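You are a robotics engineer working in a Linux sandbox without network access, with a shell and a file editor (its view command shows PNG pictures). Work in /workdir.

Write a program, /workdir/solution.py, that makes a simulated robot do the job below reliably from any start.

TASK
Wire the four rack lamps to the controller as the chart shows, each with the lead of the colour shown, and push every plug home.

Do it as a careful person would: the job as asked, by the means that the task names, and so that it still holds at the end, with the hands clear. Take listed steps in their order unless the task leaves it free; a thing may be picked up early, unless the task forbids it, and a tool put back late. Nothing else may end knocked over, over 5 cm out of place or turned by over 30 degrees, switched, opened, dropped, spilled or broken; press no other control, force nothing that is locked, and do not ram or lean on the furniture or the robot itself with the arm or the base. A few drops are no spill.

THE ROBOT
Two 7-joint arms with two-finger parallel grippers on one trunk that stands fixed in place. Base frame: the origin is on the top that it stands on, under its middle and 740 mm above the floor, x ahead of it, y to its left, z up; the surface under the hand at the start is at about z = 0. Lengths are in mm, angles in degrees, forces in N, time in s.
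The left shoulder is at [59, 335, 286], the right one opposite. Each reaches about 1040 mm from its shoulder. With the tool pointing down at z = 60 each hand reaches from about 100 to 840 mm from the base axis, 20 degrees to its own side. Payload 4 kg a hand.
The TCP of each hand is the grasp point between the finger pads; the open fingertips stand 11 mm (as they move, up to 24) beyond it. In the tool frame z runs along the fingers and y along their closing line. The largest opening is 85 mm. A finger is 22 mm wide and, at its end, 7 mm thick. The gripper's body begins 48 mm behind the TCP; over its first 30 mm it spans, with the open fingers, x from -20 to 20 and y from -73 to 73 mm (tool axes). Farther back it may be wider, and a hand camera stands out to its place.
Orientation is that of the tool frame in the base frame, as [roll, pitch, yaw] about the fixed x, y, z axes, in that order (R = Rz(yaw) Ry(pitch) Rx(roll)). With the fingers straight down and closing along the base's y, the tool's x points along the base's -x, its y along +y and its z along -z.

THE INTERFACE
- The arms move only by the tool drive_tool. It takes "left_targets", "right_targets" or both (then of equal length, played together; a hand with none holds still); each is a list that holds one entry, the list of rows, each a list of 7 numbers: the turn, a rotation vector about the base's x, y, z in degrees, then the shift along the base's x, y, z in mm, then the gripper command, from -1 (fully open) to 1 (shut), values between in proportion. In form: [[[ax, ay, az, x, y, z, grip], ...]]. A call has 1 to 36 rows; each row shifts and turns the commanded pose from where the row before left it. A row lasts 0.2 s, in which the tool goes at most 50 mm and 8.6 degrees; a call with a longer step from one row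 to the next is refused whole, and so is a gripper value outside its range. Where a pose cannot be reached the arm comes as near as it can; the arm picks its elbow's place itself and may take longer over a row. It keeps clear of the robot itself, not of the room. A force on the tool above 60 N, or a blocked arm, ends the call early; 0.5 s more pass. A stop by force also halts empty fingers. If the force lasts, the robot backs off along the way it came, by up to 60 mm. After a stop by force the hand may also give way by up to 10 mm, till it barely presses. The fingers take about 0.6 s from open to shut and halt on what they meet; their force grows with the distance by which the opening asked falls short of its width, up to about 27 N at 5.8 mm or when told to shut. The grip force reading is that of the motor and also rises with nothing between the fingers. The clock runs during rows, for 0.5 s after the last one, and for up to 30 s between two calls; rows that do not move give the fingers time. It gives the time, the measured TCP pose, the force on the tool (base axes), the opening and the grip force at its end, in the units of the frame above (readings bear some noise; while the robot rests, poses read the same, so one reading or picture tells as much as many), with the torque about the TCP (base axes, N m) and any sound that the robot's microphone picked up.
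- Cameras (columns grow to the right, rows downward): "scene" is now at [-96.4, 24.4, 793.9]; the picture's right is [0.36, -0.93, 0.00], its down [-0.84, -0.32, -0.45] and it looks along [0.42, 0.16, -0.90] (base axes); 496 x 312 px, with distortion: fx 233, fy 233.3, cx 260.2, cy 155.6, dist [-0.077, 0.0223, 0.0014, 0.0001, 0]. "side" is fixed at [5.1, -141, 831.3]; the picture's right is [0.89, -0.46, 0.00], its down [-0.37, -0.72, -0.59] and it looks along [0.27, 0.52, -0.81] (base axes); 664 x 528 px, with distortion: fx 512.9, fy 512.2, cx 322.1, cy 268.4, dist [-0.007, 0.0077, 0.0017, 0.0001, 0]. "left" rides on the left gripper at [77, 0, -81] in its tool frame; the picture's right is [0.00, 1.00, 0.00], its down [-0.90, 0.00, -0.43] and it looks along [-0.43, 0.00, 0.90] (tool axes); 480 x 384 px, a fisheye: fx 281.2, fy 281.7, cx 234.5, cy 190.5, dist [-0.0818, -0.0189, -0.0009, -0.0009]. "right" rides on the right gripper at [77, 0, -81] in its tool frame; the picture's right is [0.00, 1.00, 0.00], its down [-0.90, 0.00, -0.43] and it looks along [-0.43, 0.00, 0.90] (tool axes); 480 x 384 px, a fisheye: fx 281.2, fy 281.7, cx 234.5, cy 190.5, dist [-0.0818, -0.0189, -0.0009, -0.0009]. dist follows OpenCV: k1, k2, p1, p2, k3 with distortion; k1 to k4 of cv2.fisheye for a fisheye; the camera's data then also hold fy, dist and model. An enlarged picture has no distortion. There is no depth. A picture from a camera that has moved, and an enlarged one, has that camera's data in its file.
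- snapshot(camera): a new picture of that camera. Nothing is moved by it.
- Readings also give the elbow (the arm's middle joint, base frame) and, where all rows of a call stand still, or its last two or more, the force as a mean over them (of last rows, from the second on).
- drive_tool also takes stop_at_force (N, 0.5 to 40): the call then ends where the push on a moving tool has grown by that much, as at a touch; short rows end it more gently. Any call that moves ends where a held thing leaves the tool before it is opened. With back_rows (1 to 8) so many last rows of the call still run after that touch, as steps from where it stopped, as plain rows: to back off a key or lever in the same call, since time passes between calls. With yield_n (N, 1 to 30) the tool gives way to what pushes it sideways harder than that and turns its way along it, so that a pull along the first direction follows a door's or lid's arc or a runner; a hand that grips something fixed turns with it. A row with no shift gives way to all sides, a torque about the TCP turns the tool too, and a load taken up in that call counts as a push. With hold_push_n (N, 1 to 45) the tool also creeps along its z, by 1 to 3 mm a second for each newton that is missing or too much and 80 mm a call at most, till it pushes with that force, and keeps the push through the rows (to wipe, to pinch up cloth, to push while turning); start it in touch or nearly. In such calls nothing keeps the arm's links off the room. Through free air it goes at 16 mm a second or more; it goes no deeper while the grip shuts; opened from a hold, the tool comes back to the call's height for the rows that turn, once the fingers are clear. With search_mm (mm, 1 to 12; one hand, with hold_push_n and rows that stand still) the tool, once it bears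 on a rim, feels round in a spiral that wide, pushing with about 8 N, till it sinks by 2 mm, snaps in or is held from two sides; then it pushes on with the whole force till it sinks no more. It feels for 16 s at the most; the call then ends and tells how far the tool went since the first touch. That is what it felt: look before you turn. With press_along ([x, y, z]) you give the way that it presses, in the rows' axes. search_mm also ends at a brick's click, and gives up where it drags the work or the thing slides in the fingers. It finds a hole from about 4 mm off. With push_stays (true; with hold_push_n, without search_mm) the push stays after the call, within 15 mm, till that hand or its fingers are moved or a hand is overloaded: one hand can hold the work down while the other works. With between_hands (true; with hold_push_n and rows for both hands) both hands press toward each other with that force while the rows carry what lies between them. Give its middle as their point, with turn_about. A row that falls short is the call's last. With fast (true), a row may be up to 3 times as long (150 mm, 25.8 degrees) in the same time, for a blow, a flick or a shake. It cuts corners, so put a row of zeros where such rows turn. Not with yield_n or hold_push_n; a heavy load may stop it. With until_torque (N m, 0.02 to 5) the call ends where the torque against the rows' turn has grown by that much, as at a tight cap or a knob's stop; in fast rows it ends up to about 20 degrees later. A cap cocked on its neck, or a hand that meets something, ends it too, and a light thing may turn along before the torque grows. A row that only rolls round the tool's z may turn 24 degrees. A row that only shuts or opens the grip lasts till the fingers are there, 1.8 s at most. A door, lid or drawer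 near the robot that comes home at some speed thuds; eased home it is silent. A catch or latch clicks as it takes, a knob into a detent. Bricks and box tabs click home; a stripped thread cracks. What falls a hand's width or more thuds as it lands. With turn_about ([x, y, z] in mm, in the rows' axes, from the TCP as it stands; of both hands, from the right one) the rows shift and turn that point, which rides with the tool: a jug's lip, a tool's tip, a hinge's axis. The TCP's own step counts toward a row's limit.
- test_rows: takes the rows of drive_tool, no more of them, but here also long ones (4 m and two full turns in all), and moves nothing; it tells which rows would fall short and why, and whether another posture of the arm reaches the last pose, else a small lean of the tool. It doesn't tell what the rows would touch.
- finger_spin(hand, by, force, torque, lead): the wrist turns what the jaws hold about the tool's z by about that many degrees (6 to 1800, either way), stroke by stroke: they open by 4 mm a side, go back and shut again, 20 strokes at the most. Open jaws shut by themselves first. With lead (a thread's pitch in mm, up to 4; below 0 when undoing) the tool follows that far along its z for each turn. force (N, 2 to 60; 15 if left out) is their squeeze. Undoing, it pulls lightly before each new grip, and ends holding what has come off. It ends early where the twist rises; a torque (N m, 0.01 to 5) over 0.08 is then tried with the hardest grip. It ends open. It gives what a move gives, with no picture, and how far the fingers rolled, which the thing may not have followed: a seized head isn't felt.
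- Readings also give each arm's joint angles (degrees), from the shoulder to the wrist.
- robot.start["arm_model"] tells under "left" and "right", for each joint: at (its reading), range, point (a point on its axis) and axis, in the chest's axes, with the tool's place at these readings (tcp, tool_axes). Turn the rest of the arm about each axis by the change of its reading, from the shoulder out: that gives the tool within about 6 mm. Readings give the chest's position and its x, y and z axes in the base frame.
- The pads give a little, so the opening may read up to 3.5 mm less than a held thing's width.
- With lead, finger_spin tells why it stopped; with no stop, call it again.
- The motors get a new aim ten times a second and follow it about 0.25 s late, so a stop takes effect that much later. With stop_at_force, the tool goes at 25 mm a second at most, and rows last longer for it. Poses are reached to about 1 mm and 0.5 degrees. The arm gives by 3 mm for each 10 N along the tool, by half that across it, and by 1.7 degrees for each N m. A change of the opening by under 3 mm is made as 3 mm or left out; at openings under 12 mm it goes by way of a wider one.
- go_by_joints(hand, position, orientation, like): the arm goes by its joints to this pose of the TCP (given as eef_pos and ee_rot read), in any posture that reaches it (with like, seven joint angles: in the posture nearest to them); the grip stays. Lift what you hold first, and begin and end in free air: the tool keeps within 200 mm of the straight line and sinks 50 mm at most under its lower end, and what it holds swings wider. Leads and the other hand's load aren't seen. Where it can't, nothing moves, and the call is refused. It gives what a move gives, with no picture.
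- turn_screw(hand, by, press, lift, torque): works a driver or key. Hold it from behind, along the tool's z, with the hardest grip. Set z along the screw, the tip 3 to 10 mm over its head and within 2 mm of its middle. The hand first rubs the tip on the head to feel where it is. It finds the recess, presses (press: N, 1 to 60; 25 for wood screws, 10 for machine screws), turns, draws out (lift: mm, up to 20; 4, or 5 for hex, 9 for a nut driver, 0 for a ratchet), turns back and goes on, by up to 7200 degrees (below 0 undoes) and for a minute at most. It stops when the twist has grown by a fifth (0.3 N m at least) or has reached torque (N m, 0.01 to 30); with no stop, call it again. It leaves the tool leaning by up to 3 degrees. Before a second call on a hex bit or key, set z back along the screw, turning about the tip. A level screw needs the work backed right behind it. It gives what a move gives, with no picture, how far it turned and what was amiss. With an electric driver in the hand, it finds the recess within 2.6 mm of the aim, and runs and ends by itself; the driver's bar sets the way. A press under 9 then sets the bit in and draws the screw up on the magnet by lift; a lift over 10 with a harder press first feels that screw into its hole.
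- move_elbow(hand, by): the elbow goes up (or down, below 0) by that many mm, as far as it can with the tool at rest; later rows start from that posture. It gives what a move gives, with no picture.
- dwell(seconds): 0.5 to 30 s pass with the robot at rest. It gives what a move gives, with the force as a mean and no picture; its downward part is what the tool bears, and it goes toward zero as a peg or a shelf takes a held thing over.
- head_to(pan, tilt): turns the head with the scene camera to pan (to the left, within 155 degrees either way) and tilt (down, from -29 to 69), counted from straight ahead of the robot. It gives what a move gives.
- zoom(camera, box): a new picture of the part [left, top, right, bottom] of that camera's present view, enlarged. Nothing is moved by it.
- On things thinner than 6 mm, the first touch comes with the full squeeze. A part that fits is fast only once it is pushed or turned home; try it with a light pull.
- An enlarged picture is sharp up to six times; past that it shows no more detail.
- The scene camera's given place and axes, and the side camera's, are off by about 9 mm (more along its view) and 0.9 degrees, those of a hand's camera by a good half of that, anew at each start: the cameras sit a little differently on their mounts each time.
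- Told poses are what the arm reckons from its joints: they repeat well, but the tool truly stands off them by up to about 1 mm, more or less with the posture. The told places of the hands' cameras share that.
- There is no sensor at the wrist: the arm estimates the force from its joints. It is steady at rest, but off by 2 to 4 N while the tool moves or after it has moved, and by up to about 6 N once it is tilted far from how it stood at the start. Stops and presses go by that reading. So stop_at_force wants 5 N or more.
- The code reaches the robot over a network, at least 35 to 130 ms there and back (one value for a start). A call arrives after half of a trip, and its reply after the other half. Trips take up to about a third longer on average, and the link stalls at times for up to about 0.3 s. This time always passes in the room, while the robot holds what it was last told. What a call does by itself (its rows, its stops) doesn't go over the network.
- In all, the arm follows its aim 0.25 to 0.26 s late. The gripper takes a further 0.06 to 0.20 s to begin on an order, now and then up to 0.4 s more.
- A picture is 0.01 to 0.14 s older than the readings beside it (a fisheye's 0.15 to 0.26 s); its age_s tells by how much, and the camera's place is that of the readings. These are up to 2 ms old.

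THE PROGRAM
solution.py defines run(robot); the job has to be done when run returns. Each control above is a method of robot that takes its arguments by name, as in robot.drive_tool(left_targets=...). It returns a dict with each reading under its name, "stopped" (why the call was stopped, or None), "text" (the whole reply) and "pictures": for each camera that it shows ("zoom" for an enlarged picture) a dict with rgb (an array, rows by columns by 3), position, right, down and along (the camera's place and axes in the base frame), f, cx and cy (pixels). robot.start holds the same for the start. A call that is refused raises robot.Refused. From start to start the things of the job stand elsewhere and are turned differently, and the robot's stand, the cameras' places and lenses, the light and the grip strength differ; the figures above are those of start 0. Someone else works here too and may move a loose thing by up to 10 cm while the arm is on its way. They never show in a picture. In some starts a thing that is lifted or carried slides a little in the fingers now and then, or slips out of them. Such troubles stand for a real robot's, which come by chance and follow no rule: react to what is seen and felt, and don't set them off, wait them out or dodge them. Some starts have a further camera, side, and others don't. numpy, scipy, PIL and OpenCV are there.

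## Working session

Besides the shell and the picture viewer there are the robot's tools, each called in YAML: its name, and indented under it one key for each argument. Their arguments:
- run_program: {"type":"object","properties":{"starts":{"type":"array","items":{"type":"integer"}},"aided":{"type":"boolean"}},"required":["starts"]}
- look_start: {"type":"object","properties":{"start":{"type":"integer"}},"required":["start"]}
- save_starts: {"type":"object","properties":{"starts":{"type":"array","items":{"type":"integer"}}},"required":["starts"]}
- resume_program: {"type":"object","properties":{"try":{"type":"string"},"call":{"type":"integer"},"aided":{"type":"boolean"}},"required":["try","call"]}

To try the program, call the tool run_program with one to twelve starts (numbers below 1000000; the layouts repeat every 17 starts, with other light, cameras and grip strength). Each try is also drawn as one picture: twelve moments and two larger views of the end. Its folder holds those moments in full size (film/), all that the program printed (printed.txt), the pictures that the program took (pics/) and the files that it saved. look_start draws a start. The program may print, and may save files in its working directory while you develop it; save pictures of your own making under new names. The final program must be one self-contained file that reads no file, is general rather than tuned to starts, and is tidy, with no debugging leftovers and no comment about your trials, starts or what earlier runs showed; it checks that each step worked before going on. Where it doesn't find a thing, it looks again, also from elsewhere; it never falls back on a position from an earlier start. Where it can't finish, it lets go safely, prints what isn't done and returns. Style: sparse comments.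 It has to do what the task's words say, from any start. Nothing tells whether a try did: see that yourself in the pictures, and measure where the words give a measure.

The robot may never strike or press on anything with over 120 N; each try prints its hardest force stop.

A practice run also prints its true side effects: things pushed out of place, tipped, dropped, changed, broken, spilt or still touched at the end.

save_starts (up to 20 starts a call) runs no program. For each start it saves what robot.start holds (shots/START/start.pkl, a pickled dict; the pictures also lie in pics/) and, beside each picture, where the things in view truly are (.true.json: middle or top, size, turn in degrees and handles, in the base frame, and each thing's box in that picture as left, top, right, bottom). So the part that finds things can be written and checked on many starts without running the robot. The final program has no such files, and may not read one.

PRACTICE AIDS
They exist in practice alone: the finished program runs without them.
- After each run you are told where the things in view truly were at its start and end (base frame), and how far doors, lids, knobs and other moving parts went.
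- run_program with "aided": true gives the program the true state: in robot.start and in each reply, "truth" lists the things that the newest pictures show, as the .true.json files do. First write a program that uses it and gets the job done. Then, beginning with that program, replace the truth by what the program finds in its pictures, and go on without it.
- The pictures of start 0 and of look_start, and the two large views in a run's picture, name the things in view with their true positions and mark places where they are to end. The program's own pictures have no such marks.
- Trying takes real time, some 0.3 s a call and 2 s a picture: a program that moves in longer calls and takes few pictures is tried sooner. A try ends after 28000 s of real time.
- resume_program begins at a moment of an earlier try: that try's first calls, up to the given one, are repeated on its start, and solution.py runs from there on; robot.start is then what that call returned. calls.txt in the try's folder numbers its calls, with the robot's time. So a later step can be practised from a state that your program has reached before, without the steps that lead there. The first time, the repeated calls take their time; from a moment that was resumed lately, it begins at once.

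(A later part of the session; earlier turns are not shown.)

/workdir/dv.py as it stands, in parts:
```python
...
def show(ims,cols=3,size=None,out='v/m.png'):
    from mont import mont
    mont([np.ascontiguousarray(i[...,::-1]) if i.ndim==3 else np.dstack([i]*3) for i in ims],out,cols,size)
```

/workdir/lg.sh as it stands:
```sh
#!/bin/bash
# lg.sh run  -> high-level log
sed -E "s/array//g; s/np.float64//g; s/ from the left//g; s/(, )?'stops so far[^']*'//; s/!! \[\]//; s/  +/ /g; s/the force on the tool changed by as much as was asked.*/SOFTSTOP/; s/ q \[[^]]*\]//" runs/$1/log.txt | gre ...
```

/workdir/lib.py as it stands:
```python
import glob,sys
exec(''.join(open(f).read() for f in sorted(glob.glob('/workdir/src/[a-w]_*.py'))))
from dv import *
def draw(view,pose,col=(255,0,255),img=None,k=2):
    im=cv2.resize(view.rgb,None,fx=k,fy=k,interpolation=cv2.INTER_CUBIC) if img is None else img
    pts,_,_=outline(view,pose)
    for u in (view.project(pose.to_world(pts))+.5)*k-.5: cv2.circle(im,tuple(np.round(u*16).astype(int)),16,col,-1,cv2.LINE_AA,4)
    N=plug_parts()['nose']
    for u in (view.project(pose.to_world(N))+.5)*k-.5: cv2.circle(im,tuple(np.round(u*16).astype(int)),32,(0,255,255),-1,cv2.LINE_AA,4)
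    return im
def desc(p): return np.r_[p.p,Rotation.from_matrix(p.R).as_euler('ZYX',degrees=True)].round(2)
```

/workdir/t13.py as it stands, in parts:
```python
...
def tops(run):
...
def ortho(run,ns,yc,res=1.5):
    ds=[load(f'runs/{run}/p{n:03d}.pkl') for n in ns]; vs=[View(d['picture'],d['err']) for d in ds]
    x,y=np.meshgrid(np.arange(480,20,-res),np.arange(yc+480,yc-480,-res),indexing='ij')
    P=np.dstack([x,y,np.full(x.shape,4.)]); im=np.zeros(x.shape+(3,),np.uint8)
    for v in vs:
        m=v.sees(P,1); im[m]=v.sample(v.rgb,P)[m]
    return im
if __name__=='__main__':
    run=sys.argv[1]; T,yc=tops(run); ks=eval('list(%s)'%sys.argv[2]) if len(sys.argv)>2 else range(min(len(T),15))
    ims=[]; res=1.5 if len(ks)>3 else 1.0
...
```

View /workdir/v/m.png

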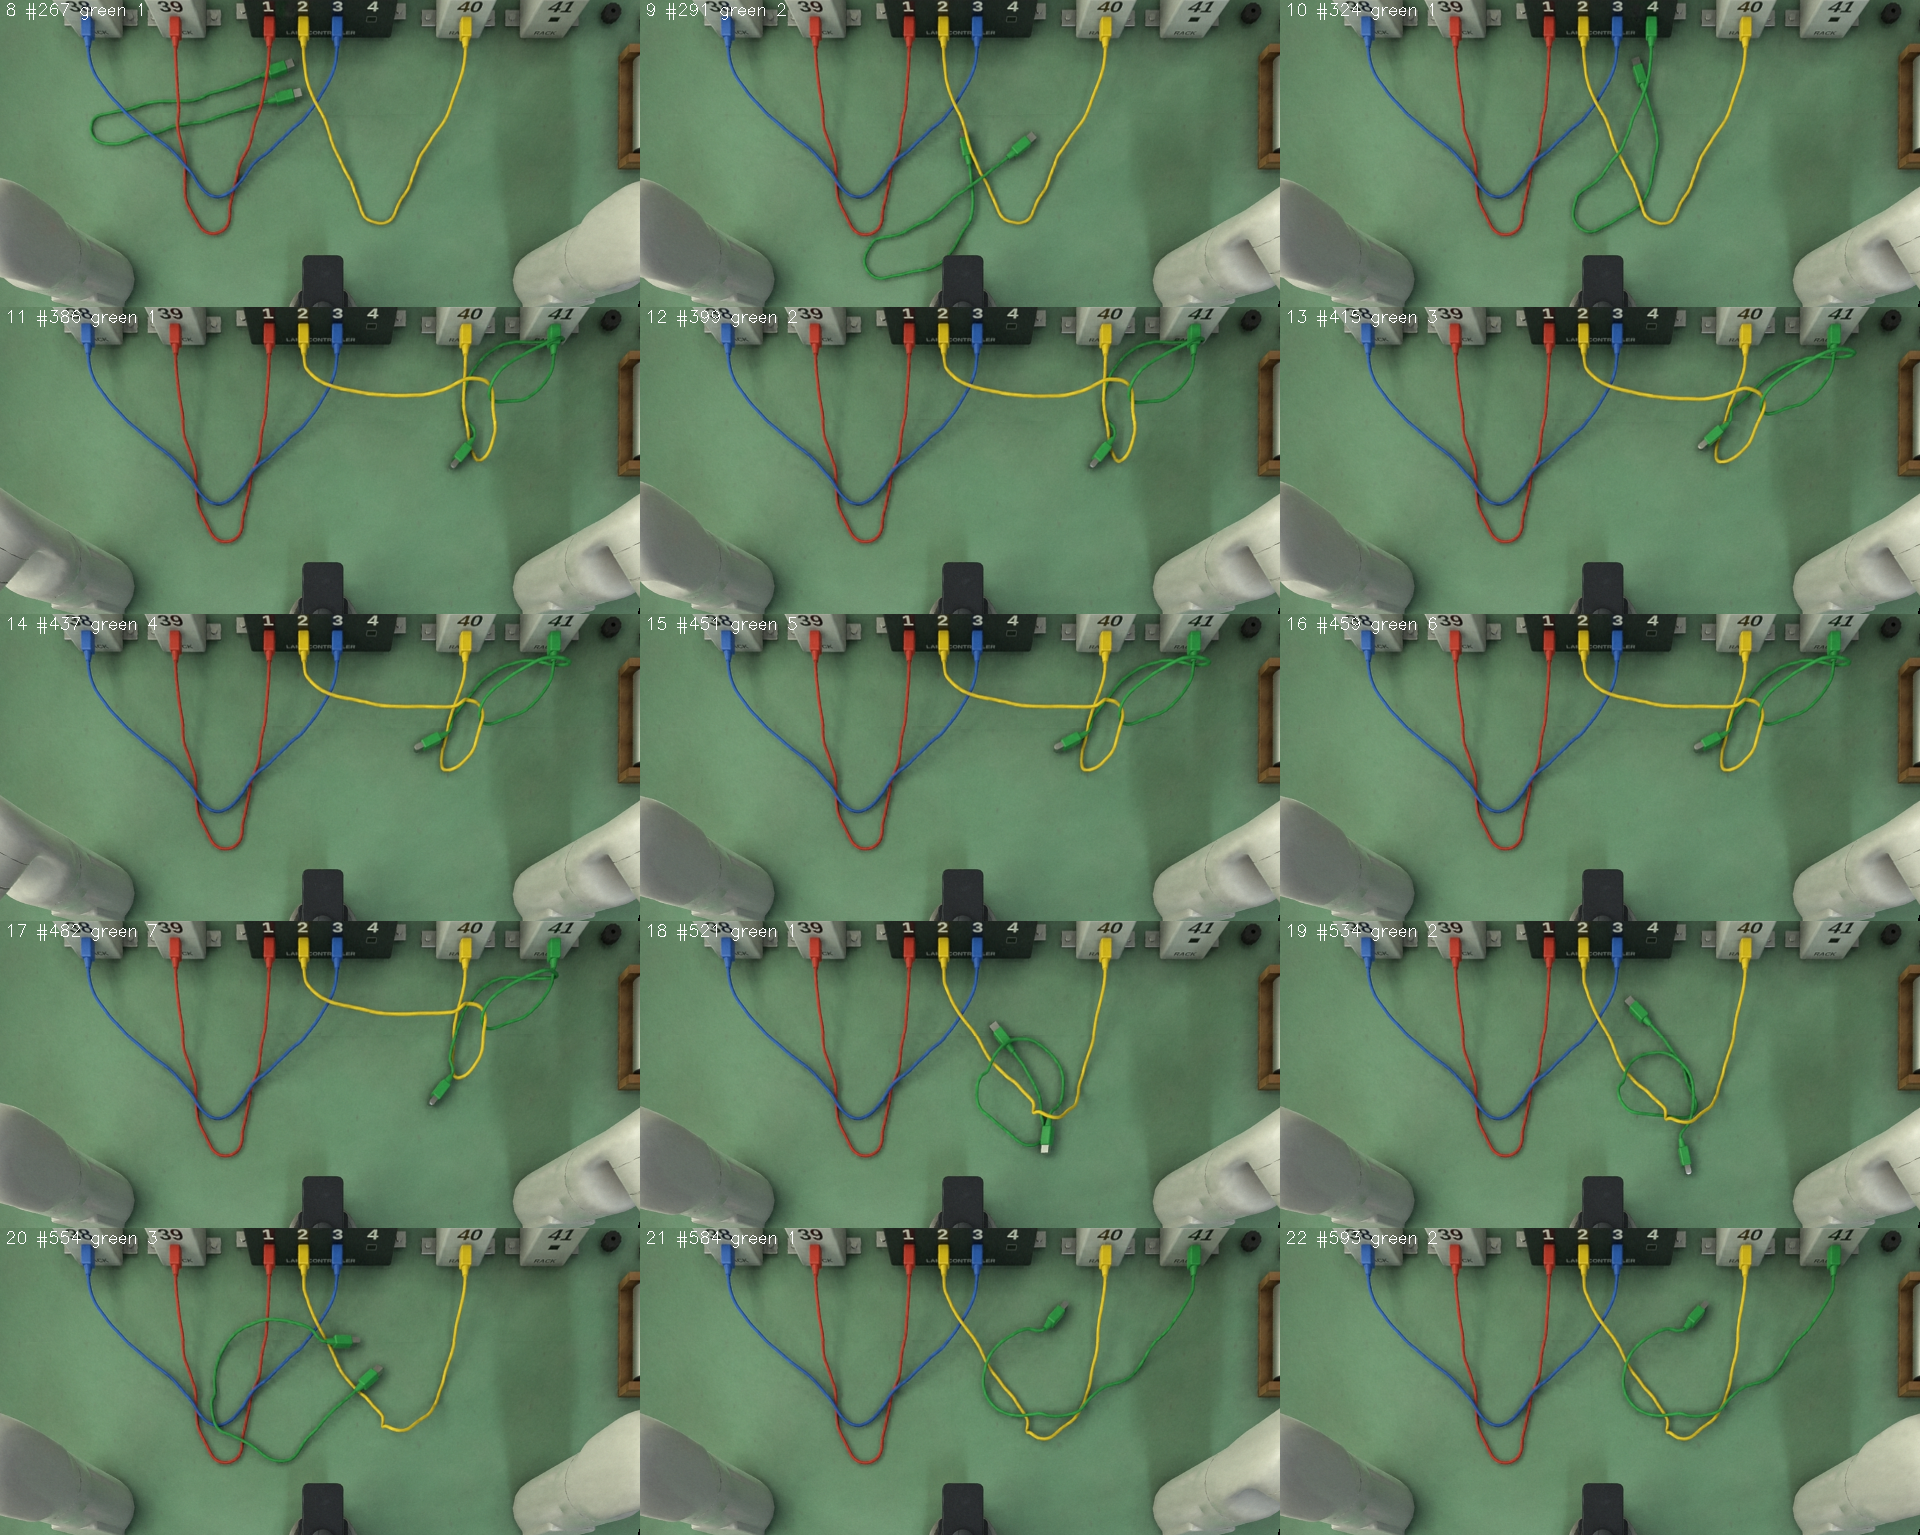

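```bash
cd /workdir && ./lg.sh 015_start9 200 | grep -v PLUGS | awk '/LEAD red 1/{c++} c>=2' | head -32 | cut -c1-160; echo; ./lg.sh 015_start10 200 | grep -v PLUGS | awk '/LEAD yellow 1/{c++} c>=1' | head -70 | cut -c1-160;  cat > t29.py <<'E'
from t13 import *
ims=[]
for a in sys.argv[1:]:
    run,ks=a.split(':'); T,yc=tops(run)
    for k in eval('list(%s)'%ks):
        im=ortho(run,T[k][0],yc,1.5); cv2.putText(im,f'{run[4:]} {k} #{T[k][0][0]} {T[k][1]}',(5,300),0,.55,(255,255,255),1); ims.append(im)
show(ims,3 if len(ims)>8 else 2)
E
python3 t29.py '015_start9:range(4,10)' '015_start10:range(5,14)'
```

```text
LEAD red 1
PLAN red move right cost 19.1 3.5 behind 170 held [ 0. 0. 22.] open 11 [246. 31. 24. 140. 0. 180.] [326. 44. 4. -49. 0. 0.]
PLAN red move right cost 20.2 2.0 behind 206 held [ 0. 0. 22.] open 20 [217. 51. 24. 152. 0. 180.] [326. 28. 4. -42. 0. 0.]
PLAN red move right cost 16.9 3.5 behind 170 held [ 0. 0. 22.] open 11 [245. 30. 24. 140. 0. 180.] [326. 44. 4. -49. 0. 0.]
PLAN red move right cost 20.2 2.0 behind 206 held [ 0. 0. 22.] open 20 [217. 52. 24. 152. 0. 180.] [326. 28. 4. -42. 0. 0.]
PLAN red move right cost 16.9 3.5 behind 170 held [ 0. 0. 22.] open 11 [245. 30. 24. 140. 0. 180.] [326. 44. 4. -49. 0. 0.]
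PLAN red move right cost 20.2 2.0 behind 206 held [ 0. 0. 22.] open 20 [217. 52. 24. 152. 0. 180.] [326. 28. 4. -42. 0. 0.]
>>> Trying again: no grasp of the red lead stands up to a close look.
LEAD red 2
PLAN red move right cost 19.2 3.5 behind 170 held [ 0. 0. 22.] open 11 [247. 30. 24. 140. 0. 180.] [326. 44. 4. -48. 0. 0.]
>>> Trying again: the red lead cannot be taken anywhere.
LEAD red 3
PLAN red move right cost 19.3 3.5 behind 170 held [ 0. 0. 22.] open 11 [246. 31. 24. 140. 0. 180.] [326. 44. 4. -49. 0. 0.]
PLAN red move right cost 20.7 6.4 behind 182 held [ 0. 0. 22.] open 11 [236. 37. 24. 136. 0. 180.] [326. 44. 4. -49. 0. 0.]
 #204 dr r t=393 [236.4, 37.3, 28.2] [-180, 0, 136] F [0.7, -0.4, 2.5] g 11.2 !! ["stopped in row 9 (right hand): SOFTSTOP
 grip gap 3.1 40.8 [ 0.2 -0. 5. ]
 #208 dr r t=398 [233.8, 59.0, 53.9] [-180, 0, 135] F [3.1, -1.8, -0.4] g 3.1 !! ["stopped in row 6 (right hand): SOFTSTOP
 #209 dr r t=400 [234.0, 63.0, 54.5] [180, 1, 135] F [2.7, -1.3, -1.7] g 3.1 !! ["stopped in row 3 (right hand): SOFTSTOP
 #210 dr r t=401 [235.2, 66.3, 54.9] [180, 1, 135] F [2.5, -2.0, -0.8] g 3.1 !! ["stopped in row 4 (right hand): SOFTSTOP
 #211 dr r t=403 [234.7, 66.4, 55.2] [180, 1, 135] F [3.2, -2.4, 0.0] g 3.1 !! ["stopped in row 3 (right hand): SOFTSTOP
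 #212 dr r t=404 [235.4, 69.5, 55.0] [180, 1, 134] F [3.2, -2.3, 0.1] g 3.1 !! ["stopped in row 3 (right hand): SOFTSTOP
 #213 dr r t=406 [234.6, 68.4, 54.6] [180, 1, 135] F [3.0, -2.3, 0.2] g 3.1 !! ["stopped in row 3 (right hand): SOFTSTOP
 #214 dr r t=407 [234.4, 69.4, 55.2] [180, 1, 135] F [3.9, -1.7, -0.3] g 3.1 !! ["stopped in row 3 (right hand): SOFTSTOP
 #215 dr r t=408 [234.2, 69.5, 55.4] [180, 1, 135] F [3.3, -2.6, -0.9] g 3.1 !! ["stopped in row 3 (right hand): SOFTSTOP
>>> Trying again: the lead caught on something.
LEAD red 4
PLAN red move left cost 27.9 14.7 behind 74 held [ 0. 0. 25.] open 20 [ 333. -0. 26. 156. 15. -180.] [310. -36. 4. -4. 0. 0.]
PLAN red move left cost 15.6 5.0 behind 122 held [ 0. 0. 22.] open 11 [299. 21. 24. -36. 0. 180.] [310. -36. 4. -4. 0. 0.]
PLAN red move left cost 19.4 13.1 behind 110 held [ 0. 0. 22.] open 20 [310. 15. 24. -32. 0. 180.] [310. -36. 4. -4. 0. 0.]
 grip gap 3.6 40.7 [-0.2 0.6 -0.1]
 #237 dr l t=450 [289.7, 7.1, 49.2] [-180, 0, -26] F [-0.1, 2.1, 1.7] g 3.6 !! ["stopped in row 5 (left hand): SOFTSTOP
 #238 dr l t=452 [277.5, 1.7, 49.4] [180, 0, -22] F [1.0, 0.1, 1.9] g 3.6 !! ['heard: pop', "stopped in row 4 (left hand): SOFTSTOP

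LEAD yellow 1
PLAN yellow hoist left cost 24.2 6.5 behind 280 held [ 0. 0. 25.] open 20 [225. 379. 26. 20. 15. 180.] [ 282. -119. 360. 20. -15. 0.]
PLAN yellow hoist left cost 20.8 6.1 behind 279 held [ 0. -0. 25.] open 11 [236. 372. 26. -24. 15. 180.] [297. -55. 361. -24. -15. -0.]
PLAN yellow hoist left cost 20.2 7.6 behind 279 held [ 0. -0. 25.] open 11 [236. 372. 26. -24. 15. 180.] [297. -55. 361. -24. -15. -0.]
 #196 dr l t=337 [236.5, 372.0, 30.2] [-180, 15, -24] F [-0.2, 1.2, 2.4] g 10.9 !! ["stopped in row 8 (left hand): SOFTSTOP
>>> Trying again: the fingers met something on their way down.
LEAD yellow 2
PLAN yellow hoist left cost 25.2 5.2 behind 264 held [ 0. 0. 27.] open 20 [210. 373. 27. 66. 25. 180.] [276. -54. 376. 46. -25. 0.]
PLAN yellow hoist left cost 20.2 5.2 behind 264 held [ 0. 0. 27.] open 20 [209. 374. 27. 66. 25. 180.] [276. -54. 376. 46. -25. 0.]
 grip gap 3.6 22.5 [0. 0. 0.8]
LEAD yellow 3
PLAN yellow move right cost 15.1 5.8 behind 0 held [26. 0. 15.] open 16 [231. -34. 28. 68. 12. 180.] [ 150. 61. 9. -112. 0. 0.]
PLAN yellow move right cost 17.2 7.0 behind 62 held [ 0. 0. 17.] open 20 [266. 50. 24. 71. 0. 180.] [ 326. -115. 9. -109. 0. 0.]
PLAN yellow move right cost 12.6 6.1 behind 62 held [ 0. 0. 17.] open 20 [264. 50. 24. 79. 0. 180.] [ 326. -115. 9. -101. 0. 0.]
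 grip gap 3.6 22.0 [-0.4 -0.2 -0. ]
LEAD yellow 4
PLAN yellow move left cost 12.4 2.0 behind 50 held [ 0. 0. 20.] open 20 [ 325. -70. 24. -96. 0. -180.] [214. -99. 7. -96. 0. 0.]
PLAN yellow move left cost 7.9 2.9 behind 38 held [ 0. 0. 18.] open 20 [ 320. -82. 24. -92. 0. -180.] [214. -99. 8. -92. 0. 0.]
 grip gap 3.2 21.8 [-0.1 0.2 -0. ]
LEAD yellow 5
PLAN yellow lamp 3 right cost 6.4 0.0 behind 0 held [-5. 0. 22.] open 31 [218. -93. 28. 84. 12. 180.] 
PLAN yellow lamp 3 right cost 2.5 0.0 behind 0 held [-5. 0. 21.] open 31 [216. -92. 27. 82. 11. 180.] 
 grip gap 15.1 21.7 [-0.5 -0.3 0.5]
 held [ 0.2 0.1 0.1 0.2 -0.1 -0. ] 0.89 gap 14.8
 #274 dr r t=536 [396.7, -150.3, 65.3] [180, 11, 180] F [-11.8, 1.3, 3.4] g 14.8 !! ['heard: snap']
 check lamp 3 [ 0.5 -0. 0. -0.1 -0.7 -0.2] 0.98 1.0
LEAD yellow 1
PLAN yellow move left cost 10.6 2.0 behind 50 held [ 0. 0. 20.] open 20 [ 348. -116. 24. 148. 0. 180.] [ 326. -195. 7. -32. 0. 0.]
PLAN yellow move left cost 5.5 2.0 behind 50 held [ 0. 0. 17.] open 20 [ 345. -115. 24. 148. 0. 180.] [ 326. -195. 9. -32. 0. 0.]
 grip gap 3.6 21.4 [ 0.5 -0.1 -0.1]
LEAD yellow 2
PLAN yellow port 2 right cost 5.6 0.0 behind 0 held [-5. 0. 22.] open 31 [ 359. -229. 28. 132. 12. 180.] 
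PLAN yellow port 2 right cost 0.6 0.0 behind 0 held [-5. 0. 20.] open 31 [ 356. -227. 30. 134. 5. 180.] 
 grip gap 14.8 22.4 [-0.4 0.8 -0.7]
 held [ 0.9 0.6 -0.4 0.1 -1.4 -0. ] 0.86 gap 14.8
 #321 dr r t=626 [396.7, 78.5, 64.5] [-180, 10, -180] F [-10.1, 1.1, 1.1] g 14.8 !! ['heard: snap']
 check port 2 [ 0.6 -0.2 0.1 0.3 0.1 0.2] 0.88 1.0
LEAD green 1
PLAN green hoist left cost 20.3 4.3 behind 297 held [ 0. -0. 25.] open 20 [254. 463. 26. 20. 15. 180.] [ 286. -214. 343. 20. -15. 0.]
PLAN green hoist left cost 15.5 4.3 behind 297 held [ 0. 0. 25.] open 20 [254. 462. 26. 12. 15. 180.] [ 286. -214. 343. 12. -15. 0.]
 grip gap 3.6 21.8 [-0.3 0.7 0. ]
LEAD green 2
PLAN green lamp 4 left cost 7.8 0.5 behind 0 held [-0. 0. 21.] open 31 [ 333. -176. 28. -92. 12. -180.] 
PLAN green lamp 4 left cost 6.5 0.8 behind 0 held [-9. 0. 22.] open 31 [ 324. -177. 31. 116. 0. 173.] 
PLAN green lamp 4 left cost 4.5 0.9 behind 0 held [-9. 0. 24.] open 31 [ 325. -178. 31. 116. -0. 173.] 
 grip gap 15.1 21.9 [1. 0.5 0. ]
 held [ 0. -0.2 1. -0.2 0.2 -0. ] 0.96 gap 15.1
 #376 dr l t=781 [396.4, -274.9, 64.9] [180, 11, 180] F [-10.9, 2.3, -2.2] g 14.8 !! ['heard: snap']
 check lamp 4 [ 0.8 -0.4 -0.1 -0. -0.3 -0.3] 1.0 1.0
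LEAD green 1
PLAN green move left cost 11.1 2.0 behind 62 held [ 0. 0. 21.] open 20 [ 339. -197. 24. -164. 0. -180.] [326. -99. 5. 16. 0. 0.]
PLAN green port 4 left cost 25.0 18.3 behind 0 held [-12. 0. 31.] open 20 [ 379. -190. 30. -162. 21. 165.] 
PLAN green port 4 left cost 7.6 4.5 behind 0 held [-8. 0. 26.] open 24 [ 378. -187. 31. -164. 18. 165.] 
 grip gap 15.6 21.6 [ 0.6 -0.3 -0.3]
 held [ 0.7 -0.3 0. -0.1 -2.4 0. ] 0.76 gap 15.6
 check port 4 [-8. 0.2 -0. 0.1 0. -0.1] 0.11 0.23
LEAD green 1
PLAN green move left cost 11.0 2.0 behind 50 held [ 0. 0. 20.] open 20 [ 389. -55. 24. -120. 0. -180.] [326. -3. 7. 60. 0. 0.]
PLAN green move left cost 7.4 3.1 behind 38 held [ 0. 0. 21.] open 20 [ 379. -43. 26. -120. 15. -180.] [326. -3. 8. 60. 0. 0.]
 grip gap 3.2 21.9 [ 0.8 -0.1 -0.3]
LEAD green 2
PLAN green port 4 left cost 5.6 0.0 behind 0 held [-5. 0. 22.] open 31 [ 340. -19. 28. -92. 12. -180.] 
PLAN green port 4 left cost 2.7 0.0 behind 0 held [-5. 0. 20.] open 31 [ 335. -12. 28. -104. -4. -180.] 
PLAN green port 4 left cost 0.6 0.0 behind 0 held [-5. 0. 20.] open 31 [ 335. -13. 28. -104. -4. -180.] 
 grip gap 15.1 21.7 [-0.7 0.8 0.5]
 held [ 1.1 0.1 1. 0.3 -2.5 -0. ] 0.95 gap 15.1
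 #459 dr l t=937 [398.5, -16.4, 62.3] [180, 9, 180] F [-8.1, 1.2, -0.3] g 15.1 !! ['heard: snap']
 check port 4 [ 0.5 0.3 0.1 0.1 -0.5 -0.4] 0.91 1.0
 check lamp 4 [ 0.1 -0.3 -0.1 -0.6 -0.6 -0.3] 1.0 1.0
 check lamp 3 [ 0.1 0.2 0. -0.1 -0.5 -0.3] 1.0 1.0
```

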